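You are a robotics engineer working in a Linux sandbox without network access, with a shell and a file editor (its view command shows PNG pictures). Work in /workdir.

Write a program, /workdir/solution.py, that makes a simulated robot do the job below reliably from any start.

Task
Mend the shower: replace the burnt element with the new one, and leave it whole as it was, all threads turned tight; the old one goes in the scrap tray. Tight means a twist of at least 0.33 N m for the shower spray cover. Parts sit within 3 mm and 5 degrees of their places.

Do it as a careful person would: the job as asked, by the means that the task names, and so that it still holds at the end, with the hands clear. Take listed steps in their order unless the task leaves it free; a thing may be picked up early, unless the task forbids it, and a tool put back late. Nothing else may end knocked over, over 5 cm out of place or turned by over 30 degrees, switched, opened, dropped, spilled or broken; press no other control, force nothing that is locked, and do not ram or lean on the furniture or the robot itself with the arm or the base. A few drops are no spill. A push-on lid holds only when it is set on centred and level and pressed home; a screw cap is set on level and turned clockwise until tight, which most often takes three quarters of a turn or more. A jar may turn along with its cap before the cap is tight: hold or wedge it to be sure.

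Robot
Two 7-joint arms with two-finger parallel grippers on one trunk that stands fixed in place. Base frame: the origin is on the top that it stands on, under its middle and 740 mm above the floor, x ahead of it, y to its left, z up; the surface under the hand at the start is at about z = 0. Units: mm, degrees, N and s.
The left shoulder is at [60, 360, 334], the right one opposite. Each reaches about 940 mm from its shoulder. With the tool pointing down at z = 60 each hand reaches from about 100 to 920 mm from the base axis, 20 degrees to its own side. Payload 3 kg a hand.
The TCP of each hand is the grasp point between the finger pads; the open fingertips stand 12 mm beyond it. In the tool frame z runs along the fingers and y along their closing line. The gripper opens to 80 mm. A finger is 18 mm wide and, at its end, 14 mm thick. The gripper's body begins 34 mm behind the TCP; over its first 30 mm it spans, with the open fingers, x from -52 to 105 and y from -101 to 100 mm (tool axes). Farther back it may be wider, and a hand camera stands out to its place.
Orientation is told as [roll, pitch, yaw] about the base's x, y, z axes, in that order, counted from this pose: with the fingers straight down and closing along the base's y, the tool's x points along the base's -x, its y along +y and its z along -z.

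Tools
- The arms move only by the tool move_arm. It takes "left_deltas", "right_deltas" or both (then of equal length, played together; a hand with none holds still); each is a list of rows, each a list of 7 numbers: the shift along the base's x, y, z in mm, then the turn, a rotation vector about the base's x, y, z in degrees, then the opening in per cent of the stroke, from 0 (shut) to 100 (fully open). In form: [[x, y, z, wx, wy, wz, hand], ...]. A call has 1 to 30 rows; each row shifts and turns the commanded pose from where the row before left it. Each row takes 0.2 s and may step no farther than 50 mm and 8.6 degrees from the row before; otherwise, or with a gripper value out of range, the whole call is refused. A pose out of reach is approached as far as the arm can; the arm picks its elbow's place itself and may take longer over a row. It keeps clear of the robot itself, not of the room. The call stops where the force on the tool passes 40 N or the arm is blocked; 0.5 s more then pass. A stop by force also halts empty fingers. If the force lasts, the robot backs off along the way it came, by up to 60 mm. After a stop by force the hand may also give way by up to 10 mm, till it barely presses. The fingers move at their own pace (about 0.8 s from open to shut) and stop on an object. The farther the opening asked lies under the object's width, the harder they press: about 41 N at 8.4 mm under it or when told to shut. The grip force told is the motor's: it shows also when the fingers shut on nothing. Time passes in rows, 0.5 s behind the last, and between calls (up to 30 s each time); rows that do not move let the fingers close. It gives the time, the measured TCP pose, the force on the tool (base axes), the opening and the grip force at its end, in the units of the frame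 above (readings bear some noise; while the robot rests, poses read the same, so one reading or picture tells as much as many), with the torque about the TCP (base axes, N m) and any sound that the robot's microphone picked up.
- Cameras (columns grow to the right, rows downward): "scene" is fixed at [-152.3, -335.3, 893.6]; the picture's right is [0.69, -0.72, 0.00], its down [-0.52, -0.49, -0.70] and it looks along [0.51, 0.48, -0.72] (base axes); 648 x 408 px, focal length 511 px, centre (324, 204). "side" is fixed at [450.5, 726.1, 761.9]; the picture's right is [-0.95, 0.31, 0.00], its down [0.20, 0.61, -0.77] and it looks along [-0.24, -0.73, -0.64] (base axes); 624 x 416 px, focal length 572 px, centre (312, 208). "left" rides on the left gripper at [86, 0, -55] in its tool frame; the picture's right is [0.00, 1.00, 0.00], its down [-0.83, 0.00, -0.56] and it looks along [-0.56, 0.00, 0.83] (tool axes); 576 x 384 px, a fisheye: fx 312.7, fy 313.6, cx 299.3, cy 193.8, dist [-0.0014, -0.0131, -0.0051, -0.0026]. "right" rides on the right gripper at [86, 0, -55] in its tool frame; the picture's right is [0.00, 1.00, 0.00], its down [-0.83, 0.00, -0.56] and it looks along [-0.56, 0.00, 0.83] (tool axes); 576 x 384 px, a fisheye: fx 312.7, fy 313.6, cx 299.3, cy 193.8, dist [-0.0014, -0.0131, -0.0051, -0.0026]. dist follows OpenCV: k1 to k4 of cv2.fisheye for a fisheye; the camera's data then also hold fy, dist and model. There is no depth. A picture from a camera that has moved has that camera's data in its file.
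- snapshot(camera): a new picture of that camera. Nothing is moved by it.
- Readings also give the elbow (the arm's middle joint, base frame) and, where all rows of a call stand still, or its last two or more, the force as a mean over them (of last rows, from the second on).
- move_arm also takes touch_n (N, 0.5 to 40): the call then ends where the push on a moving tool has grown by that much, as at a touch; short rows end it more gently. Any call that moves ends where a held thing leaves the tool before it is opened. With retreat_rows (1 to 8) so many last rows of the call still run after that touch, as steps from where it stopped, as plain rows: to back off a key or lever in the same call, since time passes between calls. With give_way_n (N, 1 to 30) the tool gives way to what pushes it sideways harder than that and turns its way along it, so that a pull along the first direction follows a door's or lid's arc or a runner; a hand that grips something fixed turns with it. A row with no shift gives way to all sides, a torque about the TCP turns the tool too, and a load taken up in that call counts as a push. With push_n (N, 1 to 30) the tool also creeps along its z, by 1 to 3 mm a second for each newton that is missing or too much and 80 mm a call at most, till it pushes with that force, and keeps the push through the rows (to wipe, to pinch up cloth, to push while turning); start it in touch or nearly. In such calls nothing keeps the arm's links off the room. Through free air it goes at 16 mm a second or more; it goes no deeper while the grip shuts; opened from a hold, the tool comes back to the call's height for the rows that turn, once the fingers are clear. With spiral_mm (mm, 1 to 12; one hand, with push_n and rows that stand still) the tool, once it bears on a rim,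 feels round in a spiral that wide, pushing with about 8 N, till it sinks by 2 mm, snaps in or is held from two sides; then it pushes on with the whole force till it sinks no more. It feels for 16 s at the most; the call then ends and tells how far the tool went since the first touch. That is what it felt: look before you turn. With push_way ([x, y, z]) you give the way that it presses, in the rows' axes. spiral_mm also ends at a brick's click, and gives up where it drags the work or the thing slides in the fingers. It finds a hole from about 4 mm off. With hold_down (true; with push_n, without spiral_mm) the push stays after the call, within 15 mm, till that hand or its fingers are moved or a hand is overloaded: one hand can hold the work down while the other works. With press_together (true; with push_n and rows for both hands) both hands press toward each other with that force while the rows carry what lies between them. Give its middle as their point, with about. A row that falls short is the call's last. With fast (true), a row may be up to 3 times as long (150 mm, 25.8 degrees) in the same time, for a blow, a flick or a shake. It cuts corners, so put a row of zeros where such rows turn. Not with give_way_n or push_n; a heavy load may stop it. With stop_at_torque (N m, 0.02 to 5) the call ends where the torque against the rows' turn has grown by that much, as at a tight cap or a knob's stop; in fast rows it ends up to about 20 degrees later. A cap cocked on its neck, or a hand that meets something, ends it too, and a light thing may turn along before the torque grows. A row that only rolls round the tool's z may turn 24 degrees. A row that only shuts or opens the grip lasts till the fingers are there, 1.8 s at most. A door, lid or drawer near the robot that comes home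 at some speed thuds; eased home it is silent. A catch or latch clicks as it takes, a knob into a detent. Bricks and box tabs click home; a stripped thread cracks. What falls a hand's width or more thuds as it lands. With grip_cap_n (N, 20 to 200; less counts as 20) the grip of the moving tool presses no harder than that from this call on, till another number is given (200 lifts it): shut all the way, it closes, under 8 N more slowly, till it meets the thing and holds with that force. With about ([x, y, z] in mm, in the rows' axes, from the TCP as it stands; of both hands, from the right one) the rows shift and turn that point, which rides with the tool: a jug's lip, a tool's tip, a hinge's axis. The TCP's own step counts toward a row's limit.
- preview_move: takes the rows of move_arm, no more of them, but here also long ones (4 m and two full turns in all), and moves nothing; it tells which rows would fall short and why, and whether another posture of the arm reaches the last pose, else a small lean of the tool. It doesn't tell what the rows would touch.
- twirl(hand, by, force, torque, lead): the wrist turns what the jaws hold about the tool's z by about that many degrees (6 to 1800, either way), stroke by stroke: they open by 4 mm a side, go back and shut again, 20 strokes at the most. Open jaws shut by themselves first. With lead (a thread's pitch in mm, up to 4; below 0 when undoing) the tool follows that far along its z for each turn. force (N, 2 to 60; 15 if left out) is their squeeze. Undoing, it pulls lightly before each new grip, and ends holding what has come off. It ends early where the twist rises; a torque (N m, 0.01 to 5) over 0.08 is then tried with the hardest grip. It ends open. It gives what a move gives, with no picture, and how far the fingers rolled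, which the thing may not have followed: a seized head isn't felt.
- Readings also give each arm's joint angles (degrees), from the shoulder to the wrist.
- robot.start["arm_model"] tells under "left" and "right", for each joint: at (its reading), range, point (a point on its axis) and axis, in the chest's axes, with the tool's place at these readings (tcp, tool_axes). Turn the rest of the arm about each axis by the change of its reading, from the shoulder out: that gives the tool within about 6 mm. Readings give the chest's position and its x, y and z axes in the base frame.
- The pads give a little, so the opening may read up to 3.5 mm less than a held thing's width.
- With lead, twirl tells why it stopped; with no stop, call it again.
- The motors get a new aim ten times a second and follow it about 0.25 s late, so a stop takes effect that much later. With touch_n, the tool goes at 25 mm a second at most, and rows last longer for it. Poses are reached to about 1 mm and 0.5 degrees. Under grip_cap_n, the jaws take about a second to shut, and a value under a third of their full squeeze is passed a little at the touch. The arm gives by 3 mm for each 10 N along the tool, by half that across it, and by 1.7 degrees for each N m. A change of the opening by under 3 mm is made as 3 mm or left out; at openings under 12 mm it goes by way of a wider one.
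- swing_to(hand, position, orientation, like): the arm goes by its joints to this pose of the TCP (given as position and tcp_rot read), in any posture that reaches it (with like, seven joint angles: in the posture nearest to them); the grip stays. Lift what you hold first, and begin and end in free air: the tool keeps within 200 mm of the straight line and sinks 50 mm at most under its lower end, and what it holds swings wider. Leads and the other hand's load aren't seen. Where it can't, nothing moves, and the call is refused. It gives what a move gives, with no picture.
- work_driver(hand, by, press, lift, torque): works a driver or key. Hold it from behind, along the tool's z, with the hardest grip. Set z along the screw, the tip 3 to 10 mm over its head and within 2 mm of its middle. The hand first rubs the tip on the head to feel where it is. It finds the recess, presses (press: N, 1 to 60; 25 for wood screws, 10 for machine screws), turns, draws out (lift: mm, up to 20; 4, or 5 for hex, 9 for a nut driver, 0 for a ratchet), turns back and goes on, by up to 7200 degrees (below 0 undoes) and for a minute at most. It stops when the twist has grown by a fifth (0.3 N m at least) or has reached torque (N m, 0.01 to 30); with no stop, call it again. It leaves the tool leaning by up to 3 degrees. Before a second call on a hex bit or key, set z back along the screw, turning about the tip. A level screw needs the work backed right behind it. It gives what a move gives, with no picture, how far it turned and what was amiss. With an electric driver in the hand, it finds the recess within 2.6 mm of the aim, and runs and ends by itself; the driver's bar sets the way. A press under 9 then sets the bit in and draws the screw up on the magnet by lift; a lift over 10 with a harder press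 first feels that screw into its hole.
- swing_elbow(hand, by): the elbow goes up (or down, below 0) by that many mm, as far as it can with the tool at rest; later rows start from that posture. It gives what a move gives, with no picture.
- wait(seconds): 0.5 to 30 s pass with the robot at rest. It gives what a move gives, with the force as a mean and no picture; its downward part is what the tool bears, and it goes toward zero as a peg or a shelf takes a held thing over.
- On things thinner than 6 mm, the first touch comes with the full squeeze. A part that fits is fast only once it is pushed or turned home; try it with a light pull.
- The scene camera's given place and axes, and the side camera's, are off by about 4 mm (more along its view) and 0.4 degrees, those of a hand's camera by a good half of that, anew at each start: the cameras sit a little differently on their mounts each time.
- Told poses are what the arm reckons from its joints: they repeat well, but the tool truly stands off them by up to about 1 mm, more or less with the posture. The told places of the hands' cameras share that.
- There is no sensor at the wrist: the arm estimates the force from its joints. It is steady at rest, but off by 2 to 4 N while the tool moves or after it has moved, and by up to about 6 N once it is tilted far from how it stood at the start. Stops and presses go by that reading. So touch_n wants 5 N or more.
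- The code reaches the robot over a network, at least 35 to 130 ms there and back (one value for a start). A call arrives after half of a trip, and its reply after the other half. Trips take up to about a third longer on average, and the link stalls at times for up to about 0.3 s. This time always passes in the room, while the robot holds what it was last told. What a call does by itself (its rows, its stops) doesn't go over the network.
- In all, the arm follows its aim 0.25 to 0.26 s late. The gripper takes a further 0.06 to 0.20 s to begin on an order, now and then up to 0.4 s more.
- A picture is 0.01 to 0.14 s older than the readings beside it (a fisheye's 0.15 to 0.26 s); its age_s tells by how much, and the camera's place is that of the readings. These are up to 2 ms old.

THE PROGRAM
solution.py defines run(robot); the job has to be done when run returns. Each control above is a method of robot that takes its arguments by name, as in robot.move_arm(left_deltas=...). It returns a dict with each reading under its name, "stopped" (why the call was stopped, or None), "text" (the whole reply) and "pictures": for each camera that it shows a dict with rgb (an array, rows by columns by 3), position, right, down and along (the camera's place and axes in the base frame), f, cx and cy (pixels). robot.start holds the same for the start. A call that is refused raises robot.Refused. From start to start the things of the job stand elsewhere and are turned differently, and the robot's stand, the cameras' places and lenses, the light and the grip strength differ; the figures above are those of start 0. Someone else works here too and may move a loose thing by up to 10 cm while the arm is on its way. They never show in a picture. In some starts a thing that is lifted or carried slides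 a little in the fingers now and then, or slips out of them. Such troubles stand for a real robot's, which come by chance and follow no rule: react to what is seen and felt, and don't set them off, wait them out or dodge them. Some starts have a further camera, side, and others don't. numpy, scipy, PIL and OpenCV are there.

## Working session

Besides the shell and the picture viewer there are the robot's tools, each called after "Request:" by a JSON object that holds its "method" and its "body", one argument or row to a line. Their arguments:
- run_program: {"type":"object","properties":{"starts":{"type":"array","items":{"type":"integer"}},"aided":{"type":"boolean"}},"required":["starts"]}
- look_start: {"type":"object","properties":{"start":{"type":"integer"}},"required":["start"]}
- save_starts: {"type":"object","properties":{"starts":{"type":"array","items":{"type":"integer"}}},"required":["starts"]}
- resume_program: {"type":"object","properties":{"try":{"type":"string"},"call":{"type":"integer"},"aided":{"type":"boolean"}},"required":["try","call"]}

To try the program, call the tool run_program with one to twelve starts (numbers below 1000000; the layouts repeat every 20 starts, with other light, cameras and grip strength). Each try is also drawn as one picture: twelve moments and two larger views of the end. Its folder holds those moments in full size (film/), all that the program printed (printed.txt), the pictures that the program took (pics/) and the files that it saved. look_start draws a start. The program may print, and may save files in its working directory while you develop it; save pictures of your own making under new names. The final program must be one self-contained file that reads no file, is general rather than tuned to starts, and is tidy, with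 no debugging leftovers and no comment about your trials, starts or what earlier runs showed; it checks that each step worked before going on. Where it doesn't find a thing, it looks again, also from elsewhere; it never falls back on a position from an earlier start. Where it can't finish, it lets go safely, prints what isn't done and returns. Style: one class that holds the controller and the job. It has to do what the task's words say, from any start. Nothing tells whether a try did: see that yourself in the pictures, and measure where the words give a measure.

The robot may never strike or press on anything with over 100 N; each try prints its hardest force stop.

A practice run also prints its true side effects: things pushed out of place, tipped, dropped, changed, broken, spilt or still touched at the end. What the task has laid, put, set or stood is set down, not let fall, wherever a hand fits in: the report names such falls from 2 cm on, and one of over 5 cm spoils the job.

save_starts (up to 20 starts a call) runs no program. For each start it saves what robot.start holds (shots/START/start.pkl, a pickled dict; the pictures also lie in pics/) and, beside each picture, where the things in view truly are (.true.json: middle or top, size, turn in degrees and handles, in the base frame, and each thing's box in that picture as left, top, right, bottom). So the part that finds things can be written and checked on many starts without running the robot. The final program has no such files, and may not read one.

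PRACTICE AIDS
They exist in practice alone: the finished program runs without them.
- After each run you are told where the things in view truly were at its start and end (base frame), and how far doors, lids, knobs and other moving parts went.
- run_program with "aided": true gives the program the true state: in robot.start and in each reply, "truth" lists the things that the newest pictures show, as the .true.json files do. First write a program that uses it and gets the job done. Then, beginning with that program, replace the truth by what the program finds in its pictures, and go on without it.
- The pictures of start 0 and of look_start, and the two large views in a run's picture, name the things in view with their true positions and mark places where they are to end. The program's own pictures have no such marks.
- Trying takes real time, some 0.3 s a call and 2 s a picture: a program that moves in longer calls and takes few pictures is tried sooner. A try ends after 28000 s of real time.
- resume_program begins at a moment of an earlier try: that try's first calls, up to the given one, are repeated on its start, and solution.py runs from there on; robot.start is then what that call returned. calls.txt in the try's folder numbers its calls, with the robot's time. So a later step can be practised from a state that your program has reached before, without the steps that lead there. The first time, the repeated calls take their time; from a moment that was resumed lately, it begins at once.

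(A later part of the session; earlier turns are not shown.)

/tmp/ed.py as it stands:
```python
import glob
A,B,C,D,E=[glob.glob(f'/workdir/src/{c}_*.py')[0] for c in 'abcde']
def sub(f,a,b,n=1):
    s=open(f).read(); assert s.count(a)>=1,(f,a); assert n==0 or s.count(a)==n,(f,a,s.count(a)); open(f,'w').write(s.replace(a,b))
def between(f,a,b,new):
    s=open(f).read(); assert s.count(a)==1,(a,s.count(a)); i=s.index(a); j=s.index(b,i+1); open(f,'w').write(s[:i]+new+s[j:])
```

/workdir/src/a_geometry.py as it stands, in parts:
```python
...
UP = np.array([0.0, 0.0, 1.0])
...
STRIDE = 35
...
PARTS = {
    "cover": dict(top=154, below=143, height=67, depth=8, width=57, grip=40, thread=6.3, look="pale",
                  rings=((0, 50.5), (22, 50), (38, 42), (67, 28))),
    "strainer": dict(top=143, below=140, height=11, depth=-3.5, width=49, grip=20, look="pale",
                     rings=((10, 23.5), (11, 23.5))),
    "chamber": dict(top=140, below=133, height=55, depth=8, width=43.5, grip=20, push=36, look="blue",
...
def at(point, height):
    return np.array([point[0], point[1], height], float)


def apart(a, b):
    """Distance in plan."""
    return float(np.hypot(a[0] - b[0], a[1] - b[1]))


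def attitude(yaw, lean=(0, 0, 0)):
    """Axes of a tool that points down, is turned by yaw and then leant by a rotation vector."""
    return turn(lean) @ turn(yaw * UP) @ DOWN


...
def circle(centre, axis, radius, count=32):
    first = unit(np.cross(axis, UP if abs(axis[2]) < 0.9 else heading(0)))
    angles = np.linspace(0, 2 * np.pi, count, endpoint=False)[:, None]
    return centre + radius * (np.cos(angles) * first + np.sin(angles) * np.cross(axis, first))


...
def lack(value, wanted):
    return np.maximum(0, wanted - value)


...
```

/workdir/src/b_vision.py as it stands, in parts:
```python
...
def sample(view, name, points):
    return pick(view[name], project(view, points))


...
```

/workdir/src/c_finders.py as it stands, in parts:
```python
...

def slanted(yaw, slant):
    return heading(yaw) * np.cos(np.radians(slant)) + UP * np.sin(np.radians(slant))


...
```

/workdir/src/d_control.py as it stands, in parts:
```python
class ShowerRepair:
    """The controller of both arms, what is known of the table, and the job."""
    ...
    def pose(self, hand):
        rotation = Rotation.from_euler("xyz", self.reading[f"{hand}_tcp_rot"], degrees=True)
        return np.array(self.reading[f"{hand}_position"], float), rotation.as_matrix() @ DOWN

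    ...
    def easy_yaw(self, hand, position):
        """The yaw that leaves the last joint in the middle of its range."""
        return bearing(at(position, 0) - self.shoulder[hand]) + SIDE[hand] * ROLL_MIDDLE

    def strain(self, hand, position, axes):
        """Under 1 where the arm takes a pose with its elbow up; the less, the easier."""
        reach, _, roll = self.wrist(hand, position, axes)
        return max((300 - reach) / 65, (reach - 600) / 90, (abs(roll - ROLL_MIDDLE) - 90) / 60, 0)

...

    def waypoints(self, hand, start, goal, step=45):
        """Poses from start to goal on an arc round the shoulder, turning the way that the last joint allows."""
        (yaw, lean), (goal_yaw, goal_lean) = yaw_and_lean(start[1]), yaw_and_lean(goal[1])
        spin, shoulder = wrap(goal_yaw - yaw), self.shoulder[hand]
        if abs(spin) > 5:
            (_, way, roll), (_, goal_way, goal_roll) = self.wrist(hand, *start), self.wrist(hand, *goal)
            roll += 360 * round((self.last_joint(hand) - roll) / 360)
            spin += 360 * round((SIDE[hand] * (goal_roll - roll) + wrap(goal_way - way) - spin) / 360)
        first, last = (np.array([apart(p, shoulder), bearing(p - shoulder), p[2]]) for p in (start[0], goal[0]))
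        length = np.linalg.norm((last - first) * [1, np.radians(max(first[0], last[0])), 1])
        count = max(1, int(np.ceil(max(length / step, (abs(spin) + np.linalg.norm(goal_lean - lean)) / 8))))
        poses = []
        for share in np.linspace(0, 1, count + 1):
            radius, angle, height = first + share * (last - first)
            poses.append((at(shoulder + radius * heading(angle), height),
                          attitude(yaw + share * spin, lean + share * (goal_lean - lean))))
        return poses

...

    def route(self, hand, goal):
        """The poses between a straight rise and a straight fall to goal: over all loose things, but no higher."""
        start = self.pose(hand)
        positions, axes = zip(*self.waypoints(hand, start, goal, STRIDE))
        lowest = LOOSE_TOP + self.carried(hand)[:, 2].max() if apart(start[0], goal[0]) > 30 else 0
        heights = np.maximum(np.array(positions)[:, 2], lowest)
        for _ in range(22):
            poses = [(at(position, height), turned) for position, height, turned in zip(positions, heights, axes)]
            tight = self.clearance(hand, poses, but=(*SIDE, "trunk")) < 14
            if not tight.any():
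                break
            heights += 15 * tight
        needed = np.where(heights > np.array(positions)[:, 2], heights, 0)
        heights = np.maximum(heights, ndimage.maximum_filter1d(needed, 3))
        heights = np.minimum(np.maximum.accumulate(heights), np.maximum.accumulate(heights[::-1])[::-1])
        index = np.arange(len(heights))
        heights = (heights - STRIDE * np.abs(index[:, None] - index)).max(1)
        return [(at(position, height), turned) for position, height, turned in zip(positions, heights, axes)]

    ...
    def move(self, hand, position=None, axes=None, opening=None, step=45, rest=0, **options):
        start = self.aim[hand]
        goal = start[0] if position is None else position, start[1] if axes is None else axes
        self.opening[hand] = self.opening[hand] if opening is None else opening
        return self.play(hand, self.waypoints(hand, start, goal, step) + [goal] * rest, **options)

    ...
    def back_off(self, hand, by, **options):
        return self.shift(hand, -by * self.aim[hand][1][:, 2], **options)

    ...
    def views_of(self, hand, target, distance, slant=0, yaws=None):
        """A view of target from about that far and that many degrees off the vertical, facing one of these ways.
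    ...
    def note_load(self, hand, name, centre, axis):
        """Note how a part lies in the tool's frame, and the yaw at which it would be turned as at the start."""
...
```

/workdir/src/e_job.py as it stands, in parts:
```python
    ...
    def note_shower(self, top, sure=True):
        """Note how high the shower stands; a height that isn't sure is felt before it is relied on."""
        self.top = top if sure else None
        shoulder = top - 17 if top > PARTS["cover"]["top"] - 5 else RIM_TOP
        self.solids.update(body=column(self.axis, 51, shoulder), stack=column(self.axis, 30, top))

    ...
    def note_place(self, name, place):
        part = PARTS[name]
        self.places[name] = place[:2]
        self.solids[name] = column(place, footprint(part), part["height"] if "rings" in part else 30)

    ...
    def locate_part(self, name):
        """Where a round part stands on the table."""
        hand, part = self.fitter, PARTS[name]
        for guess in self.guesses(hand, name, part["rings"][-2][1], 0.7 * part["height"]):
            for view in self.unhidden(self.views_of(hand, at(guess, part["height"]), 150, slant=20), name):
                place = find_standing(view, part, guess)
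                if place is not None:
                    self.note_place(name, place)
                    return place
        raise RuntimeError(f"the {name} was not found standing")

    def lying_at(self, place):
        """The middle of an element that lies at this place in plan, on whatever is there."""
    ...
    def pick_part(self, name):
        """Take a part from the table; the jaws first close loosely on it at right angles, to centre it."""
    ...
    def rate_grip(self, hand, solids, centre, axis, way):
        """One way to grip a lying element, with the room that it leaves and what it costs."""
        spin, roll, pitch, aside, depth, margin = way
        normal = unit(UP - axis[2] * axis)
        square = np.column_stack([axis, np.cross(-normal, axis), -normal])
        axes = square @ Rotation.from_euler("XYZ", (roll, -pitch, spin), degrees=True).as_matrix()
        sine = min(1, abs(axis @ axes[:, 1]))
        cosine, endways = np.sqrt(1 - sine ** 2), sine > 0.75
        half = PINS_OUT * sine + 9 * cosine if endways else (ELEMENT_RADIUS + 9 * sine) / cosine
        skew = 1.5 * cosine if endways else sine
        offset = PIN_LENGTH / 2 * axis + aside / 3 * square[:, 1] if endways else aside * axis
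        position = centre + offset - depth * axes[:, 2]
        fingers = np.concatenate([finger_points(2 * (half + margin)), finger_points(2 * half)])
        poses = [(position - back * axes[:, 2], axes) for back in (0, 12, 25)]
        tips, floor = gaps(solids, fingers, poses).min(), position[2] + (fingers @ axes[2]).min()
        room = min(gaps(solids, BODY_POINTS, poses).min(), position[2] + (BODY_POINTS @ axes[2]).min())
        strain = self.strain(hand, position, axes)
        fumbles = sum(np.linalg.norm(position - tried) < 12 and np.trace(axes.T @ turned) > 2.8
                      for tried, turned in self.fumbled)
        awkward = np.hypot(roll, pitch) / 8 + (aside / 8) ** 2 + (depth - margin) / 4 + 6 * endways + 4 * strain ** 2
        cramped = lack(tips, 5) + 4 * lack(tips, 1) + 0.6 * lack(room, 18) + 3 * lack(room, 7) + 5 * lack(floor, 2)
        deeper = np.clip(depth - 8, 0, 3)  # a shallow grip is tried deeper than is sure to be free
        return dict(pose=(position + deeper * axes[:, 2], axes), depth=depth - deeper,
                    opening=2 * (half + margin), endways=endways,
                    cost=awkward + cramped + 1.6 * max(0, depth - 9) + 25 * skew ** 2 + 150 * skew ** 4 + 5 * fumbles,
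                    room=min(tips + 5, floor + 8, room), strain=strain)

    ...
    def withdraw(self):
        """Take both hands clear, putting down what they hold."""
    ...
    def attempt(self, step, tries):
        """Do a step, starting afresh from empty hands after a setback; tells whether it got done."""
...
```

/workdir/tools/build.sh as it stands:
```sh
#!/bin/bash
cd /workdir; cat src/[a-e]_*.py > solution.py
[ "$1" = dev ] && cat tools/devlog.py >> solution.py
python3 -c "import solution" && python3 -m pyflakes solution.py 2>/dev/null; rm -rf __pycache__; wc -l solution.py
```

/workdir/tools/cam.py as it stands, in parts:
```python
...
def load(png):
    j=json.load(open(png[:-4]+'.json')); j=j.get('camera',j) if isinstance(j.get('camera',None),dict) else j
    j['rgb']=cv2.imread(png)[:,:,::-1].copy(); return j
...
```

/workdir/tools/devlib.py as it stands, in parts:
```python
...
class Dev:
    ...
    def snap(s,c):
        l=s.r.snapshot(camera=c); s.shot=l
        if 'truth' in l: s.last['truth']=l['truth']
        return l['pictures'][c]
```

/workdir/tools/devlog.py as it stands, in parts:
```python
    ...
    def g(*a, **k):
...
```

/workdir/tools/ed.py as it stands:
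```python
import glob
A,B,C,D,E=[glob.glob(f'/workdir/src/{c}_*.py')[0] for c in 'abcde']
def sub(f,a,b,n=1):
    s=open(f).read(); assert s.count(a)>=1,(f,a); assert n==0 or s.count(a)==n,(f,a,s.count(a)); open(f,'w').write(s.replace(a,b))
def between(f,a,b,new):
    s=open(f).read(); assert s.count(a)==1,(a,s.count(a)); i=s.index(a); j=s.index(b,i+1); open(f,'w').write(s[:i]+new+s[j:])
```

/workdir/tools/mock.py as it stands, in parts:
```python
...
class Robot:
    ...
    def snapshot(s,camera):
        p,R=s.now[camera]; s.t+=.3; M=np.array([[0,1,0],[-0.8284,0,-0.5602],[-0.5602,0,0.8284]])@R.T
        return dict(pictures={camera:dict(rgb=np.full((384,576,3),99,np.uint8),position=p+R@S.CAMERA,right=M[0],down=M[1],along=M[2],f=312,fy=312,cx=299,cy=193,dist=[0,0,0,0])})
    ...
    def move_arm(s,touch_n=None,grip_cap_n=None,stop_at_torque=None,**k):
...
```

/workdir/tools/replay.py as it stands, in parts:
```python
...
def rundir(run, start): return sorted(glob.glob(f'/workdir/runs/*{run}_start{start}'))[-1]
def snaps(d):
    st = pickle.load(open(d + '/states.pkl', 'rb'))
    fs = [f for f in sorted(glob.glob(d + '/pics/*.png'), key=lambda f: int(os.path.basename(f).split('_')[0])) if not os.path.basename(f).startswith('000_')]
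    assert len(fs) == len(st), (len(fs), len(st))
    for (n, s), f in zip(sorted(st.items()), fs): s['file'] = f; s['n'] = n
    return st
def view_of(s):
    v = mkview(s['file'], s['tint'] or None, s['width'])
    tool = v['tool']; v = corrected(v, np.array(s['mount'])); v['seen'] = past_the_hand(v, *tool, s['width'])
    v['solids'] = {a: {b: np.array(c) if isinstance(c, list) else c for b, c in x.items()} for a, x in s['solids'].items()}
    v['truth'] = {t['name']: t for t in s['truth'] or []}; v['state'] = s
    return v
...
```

```bash
cd /workdir; cat > /tmp/e.py <<'EOF'
exec(open('/workdir/tools/ed.py').read())
sub(E,'4 * lack(tips, 1) + 0.6 * lack(room, 18) + 3 * lack(room, 7)','3 * lack(tips, 3) + 0.4 * lack(room, 16) + 3 * lack(room, 7)')
sub(E,'''        awkward = np.hypot(roll, pitch) / 8 + (aside / 8) ** 2 + (depth - margin) / 4 + 6 * endways + 4 * strain ** 2
''','''        off_middle = 6 + (aside / 14) ** 2 if endways else (aside / 8) ** 2
        awkward = np.hypot(roll, pitch) / 8 + off_middle + (depth - margin) / 4 + 4 * strain ** 2
''')
EOF
python3 /tmp/e.py; tools/build.sh; cat tools/replay.py; cat > /tmp/t.py <<'EOF'
exec(open('/workdir/tools/replay.py').read())
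import re,glob,os
for d in sorted(glob.glob('/workdir/runs/03[58]_*')):
    st=snaps(d); log=open(d+'/log.txt').read(); out=[]
    for m in re.finditer(r'#(\d+) snap.*\n(?:.*T .*\n)?.*views_of.*\n.*find_standing\(<view>, \{top:140.*\n.*outline.* ([\d.]+)\)\n.*find_standing -> \[(\S+) (\S+)\]',log):
        v=view_of(st[int(m[1])]); p=np.array([float(m[3]),float(m[4])])
        out.append((m[1],float(m[2]),round(float(sample(v,'red',circle(at(p,32),UP,25)).mean()),2)))
    print(os.path.basename(d),out[:4])
EOF
timeout 500 python3 /tmp/t.py
```

```text
1583 solution.py
"""exec this: load the program's own views of a dev run."""
import pickle, glob, os, json
exec(open('/workdir/tools/offline.py').read())
from mont import montage
def rundir(run, start): return sorted(glob.glob(f'/workdir/runs/*{run}_start{start}'))[-1]
def snaps(d):
    st = pickle.load(open(d + '/states.pkl', 'rb'))
    fs = [f for f in sorted(glob.glob(d + '/pics/*.png'), key=lambda f: int(os.path.basename(f).split('_')[0])) if not os.path.basename(f).startswith('000_')]
    assert len(fs) == len(st), (len(fs), len(st))
    for (n, s), f in zip(sorted(st.items()), fs): s['file'] = f; s['n'] = n
    return st
def view_of(s):
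    v = mkview(s['file'], s['tint'] or None, s['width'])
    tool = v['tool']; v = corrected(v, np.array(s['mount'])); v['seen'] = past_the_hand(v, *tool, s['width'])
    v['solids'] = {a: {b: np.array(c) if isinstance(c, list) else c for b, c in x.items()} for a, x in s['solids'].items()}
    v['truth'] = {t['name']: t for t in s['truth'] or []}; v['state'] = s
    return v
def unhid(v, but=None):
    return without(v, [s for n, s in v['solids'].items() if n not in (but, 'plate', 'rest', 'studs', 'tray', 'element', *ELEMENTS)])
def bgr(v): return np.ascontiguousarray(v['rgb'][..., ::-1]).astype(np.uint8)
035_start80 [('151', 0.73, 0.51), ('316', 0.72, 0.53)]
035_start81 [('156', 0.76, 0.51), ('327', 0.63, 0.53), ('354', 0.81, 0.53)]
035_start82 [('149', 0.82, 0.5), ('310', 0.63, 0.52)]
035_start83 [('160', 0.72, 0.52), ('329', 0.6, 0.53)]
035_start84 [('157', 0.76, 0.5), ('326', 0.59, 0.53)]
035_start85 [('159', 0.73, 0.53), ('343', 0.72, 0.53)]
035_start87 [('154', 0.75, 0.5), ('334', 0.66, 0.51)]
035_start88 [('151', 0.81, 0.51), ('284', 0.64, 0.51), ('313', 0.84, 0.5)]
035_start89 [('152', 0.67, 0.53), ('315', 0.74, 0.53)]
035_start91 [('146', 0.75, 0.52), ('286', 0.6, 0.53)]
035_start92 [('154', 0.74, 0.53), ('347', 0.56, 0.53), ('371', 0.76, 0.56), ('392', 0.79, 0.55)]
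035_start94 [('149', 0.78, 0.51), ('551', 0.65, 0.53)]
038_start103 [('156', 0.72, 0.53), ('322', 0.59, 0.53)]
038_start106 [('152', 0.75, 0.51), ('276', 0.61, 0.53), ('306', 0.76, 0.54)]
038_start110 [('158', 0.74, 0.51), ('323', 0.61, 0.53), ('352', 0.72, 0.52), ('380', 0.8, 0.52)]
038_start113 [('171', 0.44, 0.0), ('502', 0.53, 0.0), ('521', 0.48, 0.0), ('543', 0.45, 0.0)]
038_start115 [('149', 0.87, 0.52), ('318', 0.82, 0.53)]
038_start116 [('156', 0.76, 0.52), ('324', 0.74, 0.52)]
038_start117 [('164', 0.89, 0.51), ('671', 0.84, 0.53)]
038_start118 [('156', 0.66, 0.53), ('318', 0.68, 0.53)]
038_start119 [('148', 0.71, 0.53), ('279', 0.59, 0.53)]
038_start125 [('161', 0.72, 0.52), ('448', 0.69, 0.53)]
038_start127 [('149', 0.74, 0.53)]
038_start132 [('159', 0.73, 0.51)]
```

```bash
cd /workdir; cat > exp/drop2.py <<'EOF'
def truth(job):
    out = {}
    for cam in ('scene', 'right'):
        for t in job.robot.r.snapshot(camera=cam).get('truth') or []:
            if 'centre' in t: out[t['name']] = t
    return out
def body(job):
    h, name = job.fitter, 'chamber'
    job.places[name] = job.pose(h)[0][:2]; job.opening[h] = 80
    job.back_off(h, 30); job.note_place(name, job.pose(h)[0]); job.note_shower(133)
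    for i, (z, k) in enumerate(((100, 0), (140, 2), (140, 3), (170, 2), (200, 3), (200, 2), (240, 3), (240, 2))):
        try:
            job.pick_part(name)
        except RuntimeError as e:
            print('no pick', name, e); job.withdraw(); break
        p, R = job.pose(h)
        job.move(h, at(p, z))
        goal = at((430, -330) if i % 2 == 0 else (450, -150), z), R
        poses = job.waypoints(h, job.aim[h], goal, STRIDE)[:k + 3]
        rows = job.rows(h, poses)
        for r in rows[k:]: r[6] = 52 / 0.8
        job.load[h] = None; job.opening[h] = 52
        job.reading = job.robot.move_arm(**{h + '_deltas': rows}); job.aim[h] = job.pose(h)
        job.reading = job.robot.wait(seconds=2)
        job.views_of(h, at(job.pose(h)[0], 0), 330)
        t = truth(job)
        print(z, k, 'from', poses[k][0].round(), '->', [(n[:4], v['centre'], v['tilt']) for n, v in t.items() if 'chamber' in n or 'seal' in n])
        c = t.get('blue heating chamber')
        if not c or c['tilt'] > 10: break
        job.note_place(name, np.array(c['centre']))
EOF
python3 tools/resume.py 038 106 286 exp/drop2.py
```

```text
1661 solution.py
right 0.30000000000001137 ['left', 'right', 'trunk', 'body', 'stack', 'leaflet', 'plate', 'cheeks', 'pipe', 'wires', 'left wire', 'right wires', 'tray', 'rest', 'studs', 'cover', 'strainer', 'burnt element']
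```

Request:
{"method": "resume_program", "body": {
  "try": "038_start106",
  "call": 286,
  "aided": true
}}

```text
start 106: the program ran to its end; ended at 579 s after 168 calls; force stops 0; side effects: none; picture: runs/040_start106/film.png
truly, at the start (base frame, mm): new element middle [227.0, -141.0, 19.0], turned -117.0 degrees; shower spray cover middle [275.0, 100.0, 121.0], turned -90.0 degrees; scrap top [260.0, 285.0, 4.0], turned -90.0 degrees; electric shower leaflet middle [631.0, 231.0, 133.0], turned -97.0 degrees; scrap tray middle [260.0, 285.0, 15.0], turned -90.0 degrees
truly, at the end (base frame, mm): red shower seal middle [396.0, -382.0, 4.0], turned 68.0 degrees; shower strainer middle [539.0, -301.0, 6.0], turned -142.0 degrees; new element middle [275.0, 100.0, 110.0], turned -88.0 degrees; blue heating chamber middle [396.0, -381.0, 28.0], turned 68.0 degrees; shower spray cover middle [502.0, -480.0, 34.0], turned 79.0 degrees; burnt element middle [261.0, 309.0, 16.0], turned 164.0 degrees; scrap top [260.0, 285.0, 4.0], turned -90.0 degrees
100 0 from [ 439. -160.  100.] -> [('red ', [424.0, -180.0, 28.0], 0), ('blue', [424.0, -179.0, 28.0], 0)]
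140 2 from [ 450. -150.  140.] -> [('red ', [452.0, -146.0, 28.0], 0), ('blue', [452.0, -146.0, 28.0], 0)]
140 3 from [ 452. -243.  140.] -> [('red ', [446.0, -273.0, 28.0], 0), ('blue', [446.0, -273.0, 28.0], 0)]
170 2 from [ 453. -214.  170.] -> [('red ', [454.0, -188.0, 28.0], 0), ('blue', [454.0, -188.0, 28.0], 0)]
200 3 from [ 446. -277.  200.] -> [('red ', [396.0, -382.0, 4.0], 180), ('blue', [396.0, -381.0, 28.0], 180)]
t 578.7 calls 158
```

```bash
cd /workdir
cat > /tmp/e.py <<'EOF'
exec(open('/workdir/tools/ed.py').read())
sub(C,'''def slanted(yaw, slant):''','''def wears_seal(view, place):
    """Whether the red seal shows on the flange of a chamber that stands at this place."""
    return sample(view, "red", circle(at(place, 32), UP, 25)).mean() > 0.25


def slanted(yaw, slant):''')
sub(E,'''                    self.note_place(name, place)
                    return place
''','''                    self.note_place(name, place)
                    if name == "chamber" and not wears_seal(view, place):
                        raise RuntimeError("the seal is not on the chamber")
                    return place
''')
EOF
python3 /tmp/e.py; tools/build.sh; cat > /tmp/t.py <<'EOF'
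import re,glob,os
for d in sorted(glob.glob('/workdir/runs/03[58]_*')):
    out=[];cur=None
    for l in open(d+'/log.txt'):
        m=re.match(r'\s*hold_from_above\((.*)\)',l)
        if m: cur=[m[1][:3],0,None,0]; out.append(cur)
        m=re.search(r'#\d+ move_ \w n(\d+).* t(\d+) \[(\S+),(\S+),(\S+)\] \[.* w([\d.]+) g([\d.]+)',l)
        if m and cur:
            if float(m[7])>5: cur[1]=max(cur[1],float(m[5])); cur[2]=cur[2] or int(m[2]); cur[3]=int(m[2])-cur[2]
            elif cur[2]: cur=None
    print(os.path.basename(d)[9:],' '.join(f'{a}:{z:.0f}/{t}s' for a,z,_,t in out if a!='new'))
EOF
python3 /tmp/t.py
```

```text
1590 solution.py
80 cov:356/20s str:169/14s cha:336/18s bur:169/24s cha:221/36s str:178/14s cov:351/20s
81 cov:229/18s str:175/15s cha:203/19s bur:156/23s cha:206/28s str:178/17s cov:220/22s
82 cov:324/19s str:169/14s cha:205/16s bur:157/16s cha:205/32s str:178/14s cov:304/21s
83 cov:338/20s str:176/16s cha:201/15s bur:157/18s cha:207/25s str:179/19s cov:303/25s
84 cov:348/17s str:188/16s cha:303/17s bur:156/19s cha:312/27s str:179/21s cov:273/23s
85 cov:348/18s str:303/19s cha:336/20s bur:156/17s cha:205/28s str:233/16s cov:279/18s
87 cov:228/22s str:174/17s cha:203/19s bur:156/24s cha:205/30s str:182/17s cov:221/25s
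88 cov:228/21s str:174/14s cha:203/18s bur:205/24s cha:205/26s str:183/15s cov:222/22s
89 cov:228/21s str:174/14s cha:196/14s bur:157/23s cha:205/27s str:181/15s cov:222/20s
91 cov:228/20s str:174/15s cha:204/18s bur:168/26s cha:205/24s str:181/15s cov:222/22s
92 cov:239/23s str:170/13s cha:247/18s bur:167/19s cha:206/33s str:178/14s cov:274/23s
94 cov:229/19s str:170/13s cha:205/19s bur:126/0s bur:157/20s cha:205/30s str:178/14s cov:227/16s
103 cov:336/19s str:184/16s cha:202/16s bur:157/17s cha:208/26s str:179/16s cov:322/23s
106 cov:228/21s str:178/16s cha:200/16s bur:157/17s cha:207/26s str:180/14s cov:221/17s
110 cov:354/19s str:182/14s cha:337/20s bur:157/19s cha:345/27s str:179/15s cov:349/24s
113 cov:353/21s str:210/17s cha:203/4s bur:158/18s
115 cov:226/18s str:176/15s cha:203/19s bur:157/20s cha:205/32s str:180/17s cov:218/22s
116 cov:228/20s str:176/15s cha:204/16s bur:157/23s cha:205/27s str:180/17s cov:222/21s
117 cov:228/18s str:178/16s cha:202/16s bur:156/19s cha:204/32s str:180/17s str:158/6s cov:222/22s
118 cov:228/19s str:176/15s cha:199/15s bur:157/23s cha:206/26s str:180/16s cov:221/20s
119 cov:239/19s str:175/15s cha:203/16s bur:168/23s cha:205/26s str:182/15s cov:244/20s
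125 cov:349/19s str:305/18s cha:337/21s bur:157/20s cha:204/34s str:234/18s cov:288/21s
127 cov:228/18s str:174/14s cha:203/18s bur:157/17s
132 cov:254/21s str:171/14s cha:262/19s bur:168/19s
```

```bash
cd /workdir; cat > /tmp/e.py <<'EOF'
exec(open('/workdir/tools/ed.py').read())
sub(D,'''    def waypoints(self, hand, start, goal, step=45):
        """Poses from start to goal on an arc round the shoulder, turning the way that the last joint allows."""
''','''    def waypoints(self, hand, start, goal, step=45, inward=0):
        """Poses from start to goal on an arc round the shoulder, turning the way that the last joint allows."""
''')
sub(D,'''        length = np.linalg.norm((last - first) * [1, np.radians(max(first[0], last[0])), 1])
''','''        length = np.linalg.norm(abs(last - first) * [1, np.radians(max(first[0], last[0])), 1] + [np.pi * inward, 0, 0])
''')
sub(D,'''            radius, angle, height = first + share * (last - first)
''','''            radius, angle, height = first + share * (last - first) - [inward * np.sin(np.pi * share), 0, 0]
''')
sub(D,'''    def route(self, hand, goal):
        """The poses between a straight rise and a straight fall to goal: over all loose things, but no higher."""
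        start = self.pose(hand)
        positions, axes = zip(*self.waypoints(hand, start, goal, STRIDE))
''','''    def route(self, hand, goal):
        """The poses between a straight rise and a straight fall to goal; a load goes round tall things if it can."""
        def cost(poses):
            return max(position[2] for position, _ in poses) + 60 * max(self.strain(hand, *pose) for pose in poses)

        arcs = {inward: self.arc(hand, goal, inward) for inward in ((0, 60, 120, 170) if self.load[hand] else (0,))}
        return arcs[min(arcs, key=lambda inward: cost(arcs[inward]) + inward / 5)]

    def arc(self, hand, goal, inward):
        """An arc to goal, drawn in by this much half way, that leads over all things but no higher."""
        start = self.pose(hand)
        positions, axes = zip(*self.waypoints(hand, start, goal, STRIDE, inward))
''')
EOF
python3 /tmp/e.py; tools/build.sh; awk 'length>120{print FILENAME":"FNR": "$0}' src/*.py; cat > /tmp/t.py <<'EOF'
exec(open('/workdir/tools/replay.py').read())
import time
for run,s in (('035',80),('035',82),('035',84),('035',85),('035',92),('038',103),('038',110),('038',113),('038',132),('038',119)):
    d=rundir(run,s); st=pickle.load(open(d+'/states.pkl','rb'))
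    x=[x for n,x in sorted(st.items()) if 'locate_part' in x['stack']][2]
    so={a:{b:np.array(c) if isinstance(c,list) else c for b,c in y.items()} for a,y in x['solids'].items()}; h=x['hand']
    s0=pickle.load(open(f'/workdir/shots/{s%20}/start.pkl','rb'))
    class R: start=dict(s0)
    out=[]
    for name in ('cover','chamber','strainer'):
        j=ShowerRepair(R); j.solids=dict(so); j.axis=so['stack']['centre']; place=so[name]['centre']; part=PARTS[name]
        j.note_shower(part['below']); L=part['height']-part['depth']
        p=at(j.axis,part['below']+L+16); j.reading.update({h+'_position':p,h+'_tcp_rot':[0,0,j.easy_yaw(h,p)],h+'_gripper_width':part['width'],h+'_joint angles':[0]*6+[-45]})
        j.note_load(h,name,(part['height']/2-part['depth'])*UP,UP)
        goal=at(place,L+25),attitude(j.easy_yaw(h,place)); t0=time.time()
        r=j.route(h,goal); dt=time.time()-t0; a=j.arc(h,goal,0)
        P=np.array([q for q,_ in r])
        out.append(f"{name[:3]} {max(q[2] for q,_ in a):.0f}->{P[:,2].max():.0f} rmin {min(apart(q,j.shoulder[h]) for q in P):.0f} str {max(j.strain(h,*q) for q in r):.1f} step {np.linalg.norm(np.diff(P,axis=0),axis=1).max():.0f} {dt:.1f}s")
    print(s,h,' | '.join(out))
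EOF
python3 /tmp/t.py
```

```text
1598 solution.pyTraceback (most recent call last):
  File "/tmp/t.py", line 11, in <module>
    j=ShowerRepair(R); j.solids=dict(so); j.axis=so['stack']['centre']; place=so[name]['centre']; part=PARTS[name]
      ^^^^^^^^^^^^
NameError: name 'ShowerRepair' is not defined
```

```bash
cd /workdir; sed -i "s#^import time#import time; exec(open('/workdir/solution.py').read())#" /tmp/t.py; python3 /tmp/t.py
```

```text
80 right cov 357->357 rmin 420 str 0.0 step 48 0.5s | cha 337->277 rmin 342 str 0.3 step 45 0.3s | str 183->183 rmin 420 str 0.0 step 46 0.1s
82 right cov 349->244 rmin 368 str 0.1 step 46 0.2s | cha 257->257 rmin 385 str 0.0 step 48 0.1s | str 171->171 rmin 419 str 0.0 step 45 0.1s
84 left cov 357->227 rmin 319 str 0.8 step 42 0.3s | cha 344->262 rmin 351 str 0.5 step 45 0.3s | str 260->230 rmin 320 str 0.9 step 41 0.2s
85 left cov 358->228 rmin 350 str 0.6 step 40 0.2s | cha 337->205 rmin 385 str 0.0 step 42 0.3s | str 304->184 rmin 374 str 0.1 step 44 0.2s
92 right cov 349->227 rmin 287 str 1.3 step 46 0.3s | cha 263->263 rmin 378 str 0.1 step 49 0.1s | str 183->183 rmin 378 str 0.1 step 44 0.1s
103 right cov 341->227 rmin 409 str 0.0 step 44 0.2s | cha 232->202 rmin 392 str 0.0 step 43 0.1s | str 290->179 rmin 376 str 0.2 step 40 0.2s
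110 right cov 357->229 rmin 270 str 1.4 step 42 0.4s | cha 344->344 rmin 385 str 0.0 step 48 0.3s | str 182->182 rmin 442 str 0.0 step 42 0.1sTraceback (most recent call last):
  File "/tmp/t.py", line 11, in <module>
    j=ShowerRepair(R); j.solids=dict(so); j.axis=so['stack']['centre']; place=so[name]['centre']; part=PARTS[name]
                                                                              ~~^^^^^^
KeyError: 'chamber'
```

```bash
cd /workdir; cat > /tmp/e.py <<'EOF'
exec(open('/workdir/tools/ed.py').read())
between(D,'''        def cost(poses):
            return max(position[2]''','    def arc(','''        detours = [self.arc(hand, goal, inward) for inward in (50, 100, 150) if self.load[hand]]
        easy = [poses for poses in detours if max(self.strain(hand, *pose) for pose in poses) < 0.8]
        return min([self.arc(hand, goal, 0), *easy], key=lambda poses: max(p[2] for p, _ in poses) + 4 * len(poses))

''')
EOF
python3 /tmp/e.py; tools/build.sh; sed -i "s/('038',113),//" /tmp/t.py; python3 /tmp/t.py; timeout 250 python3 -u tools/mock.py 5 0.002 2 | tail -8
```

```text
1596 solution.py
80 right cov 357->350 rmin 389 str 0.0 step 49 0.4s | cha 337->292 rmin 352 str 0.1 step 46 0.3s | str 183->183 rmin 420 str 0.0 step 46 0.1s
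82 right cov 349->274 rmin 377 str 0.0 step 47 0.2s | cha 257->205 rmin 351 str 0.6 step 44 0.1s | str 171->171 rmin 419 str 0.0 step 45 0.1s
84 left cov 357->276 rmin 339 str 0.3 step 44 0.3s | cha 344->272 rmin 360 str 0.4 step 45 0.3s | str 260->260 rmin 337 str 0.8 step 46 0.2s
85 left cov 358->227 rmin 369 str 0.3 step 40 0.2s | cha 337->206 rmin 355 str 0.5 step 39 0.3s | str 304->180 rmin 344 str 0.7 step 39 0.3s
92 right cov 349->319 rmin 354 str 0.2 step 48 0.3s | cha 263->205 rmin 332 str 0.8 step 45 0.1s | str 183->183 rmin 378 str 0.1 step 44 0.1s
103 right cov 341->227 rmin 370 str 0.3 step 40 0.2s | cha 232->202 rmin 400 str 0.0 step 43 0.1s | str 290->178 rmin 396 str 0.0 step 42 0.2s
110 right cov 357->357 rmin 437 str 0.0 step 49 0.4s | cha 344->337 rmin 360 str 0.3 step 44 0.4s | str 182->182 rmin 442 str 0.0 step 42 0.1s
132 right cov 349->349 rmin 378 str 0.0 step 48 0.4s | cha 277->205 rmin 340 str 0.6 step 43 0.2s | str 183->183 rmin 378 str 0.1 step 45 0.1s
119 right cov 237->226 rmin 379 str 0.1 step 42 0.1s | cha 262->204 rmin 403 str 0.0 step 41 0.1s | str 200->180 rmin 372 str 0.2 step 44 0.1s
The shower is mended.
layout 5 t 651 calls 421 ['new element', 'chamber', 'strainer', 'cover'] 0 {'burnt element': [260.0, 85.0]} tray [260.  85.]
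```

```bash
cd /workdir; cat > exp/stuck.py <<'EOF'
def body(job):
    job.note_shower(97); job.opening['left'] = 66.6
    job.withdraw()
    job.take_overview()
    print(job.attempt(job.plug_in_element, 4))
    job.withdraw()
EOF
python3 tools/resume.py 038 127 215 exp/stuck.py
```

```text
1674 solution.py
right 0.5 ['left', 'right', 'trunk', 'body', 'stack', 'leaflet', 'plate', 'cheeks', 'pipe', 'wires', 'left wire', 'right wires', 'tray', 'rest', 'studs', 'new element', 'cover', 'strainer', 'chamber', 'burnt element']
```

Request:
{"method": "resume_program", "body": {
  "try": "038_start127",
  "call": 215,
  "aided": true
}}

```text
start 127: the program ran to its end; ended at 339 s after 18 calls; force stops 0; side effects: none; picture: runs/041_start127/film.png
truly, at the start (base frame, mm): new element middle [242.0, 114.0, 11.0], turned 90.0 degrees; shower spray cover middle [275.0, 0.0, 121.0], turned -90.0 degrees; scrap top [260.0, 185.0, 4.0], turned -90.0 degrees; electric shower leaflet middle [566.0, -8.0, 133.0], turned -89.0 degrees
truly, at the end (base frame, mm): red shower seal middle [540.0, -380.0, 28.0], turned -151.0 degrees; shower strainer middle [480.0, -319.0, 6.0], turned -143.0 degrees; new element middle [242.0, 114.0, 11.0], turned 90.0 degrees; blue heating chamber middle [540.0, -380.0, 28.0], turned -151.0 degrees; shower spray cover middle [482.0, -480.0, 34.0], turned 110.0 degrees; burnt element middle [265.0, 187.0, 16.0], turned 113.0 degrees; scrap top [260.0, 186.0, 4.0], turned -90.0 degrees; scrap tray middle [260.0, 186.0, 15.0], turned -90.0 degrees; electric shower leaflet middle [566.0, -8.0, 133.0], turned -89.0 degrees
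FAILED RuntimeError: the left hand can't get where it is needed call 18
t 338.9 calls 18
```

```bash
cd /workdir; ls runs | tail -8; cat runs/041_start127/log.txt | cut -c1-260 | tail -60; cat exp/stuck.py
```

```text
038_start118
038_start119
038_start125
038_start127
038_start132
039_start106
040_start106
041_start127
withdraw()
  #1 move_ l n2  t332 [240.1,117.8,40.8] [3.0,-5.3,-90.3] F[-1.08,-0.06,-1.3] w71.8 g0.1 J[69,14,-27,170,-44,-12,-3] 
  #2 move_ l n2  t333 [240.1,117.9,40.7] [3.0,-5.3,-90.3] F[-1.14,-0.14,-1.41] w79.5 g0.0 J[69,14,-27,170,-44,-12,-3] 
  #3 move_ l n3  t334 [239.2,121.4,68.2] [2.9,-5.4,-90.4] F[-0.9,-0.8,-0.5] w79.5 g0.1 J[41,4,-1,173,-43,-3,-8] 
  arc(left, ([429.8 590.0 394.1], R(-10;0,-0)), 0) -> <23>
  #4 preview 'left hand would fall short: row 1, 2, 3, 4, 5, 6, 7, 8, 9, 10, 11, 12, 13, 14, 15, 16, 17, 18, 19, 20, 21, 22, 23 (row 1: joint 4 at its end (1 is at the shoulder); short by 21.0 mm and 0.0 degrees; a'
  arc(left, ([429.8 590.0 274.1], R(-10;0,-0)), 0) -> <21>
  #5 preview 'left hand would fall short: row 1 (row 1: joint 4 at its end (1 is at the shoulder); short by 21.0 mm and 0.0 degrees; another posture of the arm reaches the last pose)'
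  arc(left, ([429.8 590.0 394.1], R(50;0,-0)), 0) -> <23>
  #6 preview 'left hand would fall short: row 1, 2, 3, 4, 5, 6, 7, 8, 9, 10, 11, 12, 13, 14, 15, 16, 17, 18, 19, 20, 21, 22, 23 (row 1: joint 4 at its end (1 is at the shoulder); short by 21.0 mm and 0.0 degrees; a'
  arc(left, ([429.8 590.0 274.1], R(50;0,-0)), 0) -> <21>
  #7 preview 'left hand would fall short: row 1 (row 1: joint 4 at its end (1 is at the shoulder); short by 21.0 mm and 0.0 degrees; another posture of the arm reaches the last pose)'
  arc(left, ([429.8 590.0 394.1], R(-70;0,-0)), 0) -> <23>
  #8 preview 'left hand would fall short: row 1, 2, 3, 4, 5, 6, 7, 8, 9, 10, 11, 12, 13, 14, 15, 16, 17, 18, 19, 20, 21, 22, 23 (row 1: joint 4 at its end (1 is at the shoulder); short by 21.0 mm and 0.0 degrees; a'
  arc(left, ([429.8 590.0 274.1], R(-70;0,-0)), 0) -> <21>
  #9 preview 'left hand would fall short: row 1 (row 1: joint 4 at its end (1 is at the shoulder); short by 21.0 mm and 0.0 degrees; another posture of the arm reaches the last pose)'
  unfold(left)
    elbow_bend(left) -> 173.20
    #10 move_ l n4 touch_n=9 t336 [239.2,121.2,68.7] [2.6,-4.9,-90.3] F[-0.6,-0.6,-0.2] w79.5 g0.0 J[32,3,10,174,-36,-2,-12] {'left hand out of reach,approached as far as the arm can': 'row 1 (row 1: joint 4 at its end (1 is at the shoulder); short by 3.0 mm a
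    elbow_bend(left) -> 173.80
  unfold -> False
  #11 move_ l n1 touch_n=9 t338 [251.9,158.4,69.1] [2.6,-5.0,-90.3] F[-1.2,-0.2,-1.0] w79.5 g0.0 J[6,3,21,174,-60,-2,-3] 
  arc(left, ([429.8 590.0 394.1], R(-10;0,-0)), 0) -> <21>
  #12 preview 'left hand would fall short: row 1, 2, 3, 4, 5, 6, 7, 8, 9, 10, 11, 12, 13, 14, 15, 16, 17, 18, 19, 20, 21 (row 1: joint 4 at its end (1 is at the shoulder); short by 23.0 mm and 0.0 degrees; another p'
  arc(left, ([429.8 590.0 274.1], R(-10;0,-0)), 0) -> <20>
  #13 preview 'left hand would fall short: row 1, 2, 3, 4, 5, 6, 7, 8, 9, 10, 11, 12, 13, 14, 15, 16, 17, 18, 19, 20 (row 1: joint 4 at its end (1 is at the shoulder); short by 23.0 mm and 0.0 degrees; another postu'
  arc(left, ([429.8 590.0 394.1], R(50;0,-0)), 0) -> <21>
  #14 preview 'left hand would fall short: row 1, 2, 3, 4, 5, 6, 7, 8, 9, 10, 11, 12, 13, 14, 15, 16, 17, 18, 19, 20, 21 (row 1: joint 4 at its end (1 is at the shoulder); short by 23.0 mm and 0.0 degrees; another p'
  arc(left, ([429.8 590.0 274.1], R(50;0,-0)), 0) -> <20>
  #15 preview 'left hand would fall short: row 1, 2, 3, 4, 5, 6, 7, 8, 9, 10, 11, 12, 13, 14, 15, 16, 17, 18, 19, 20 (row 1: joint 4 at its end (1 is at the shoulder); short by 23.0 mm and 0.0 degrees; another postu'
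  arc(left, ([429.8 590.0 394.1], R(-70;0,-0)), 0) -> <21>
  #16 preview 'left hand would fall short: row 1, 2, 3, 4, 5, 6, 7, 8, 9, 10, 11, 12, 13, 14, 15, 16, 17, 18, 19, 20, 21 (row 1: joint 4 at its end (1 is at the shoulder); short by 23.0 mm and 0.0 degrees; another p'
  arc(left, ([429.8 590.0 274.1], R(-70;0,-0)), 0) -> <20>
  #17 preview 'left hand would fall short: row 1, 2, 3, 4, 5, 6, 7, 8, 9, 10, 11, 12, 13, 14, 15, 16, 17, 18, 19, 20 (row 1: joint 4 at its end (1 is at the shoulder); short by 23.0 mm and 0.0 degrees; another postu'
  unfold(left)
    elbow_bend(left) -> 173.80
    #18 move_ l n4 touch_n=9 t339 [251.8,158.4,68.9] [2.6,-5.0,-90.3] F[-1.2,-0.2,-1.1] w79.5 g0.0 J[7,3,21,174,-60,-2,-3] {'left hand out of reach,approached as far as the arm can': 'row 1 (row 1: joint 4 at its end (1 is at the shoulder); short by 4.0 mm and
    elbow_bend(left) -> 173.80
  unfold -> False
  !! RuntimeError: the left hand can't get where it is needed
Traceback (most recent call last):
  File "solution.py", line 1700, in run
    try: body(job)
         ~~~~^^^^^
  File "solution.py", line 1680, in body
    job.withdraw()
    ~~~~~~~~~~~~^^
  File "solution.py", line 1617, in g
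    try: r = f(*a, **k)
             ~^^^^^^^^^
  File "solution.py", line 1554, in withdraw
    self.stand_by(hand)
    ~~~~~~~~~~~~~^^^^^^
  File "solution.py", line 812, in stand_by
    self.go_to_first(hand, poses)
    ~~~~~~~~~~~~~~~~^^^^^^^^^^^^^
  File "solution.py", line 803, in go_to_first
    raise RuntimeError(f"the {hand} hand can't get where it is needed")
RuntimeError: the left hand can't get where it is needed

def body(job):
    job.note_shower(97); job.opening['left'] = 66.6
    job.withdraw()
    job.take_overview()
    print(job.attempt(job.plug_in_element, 4))
    job.withdraw()
```

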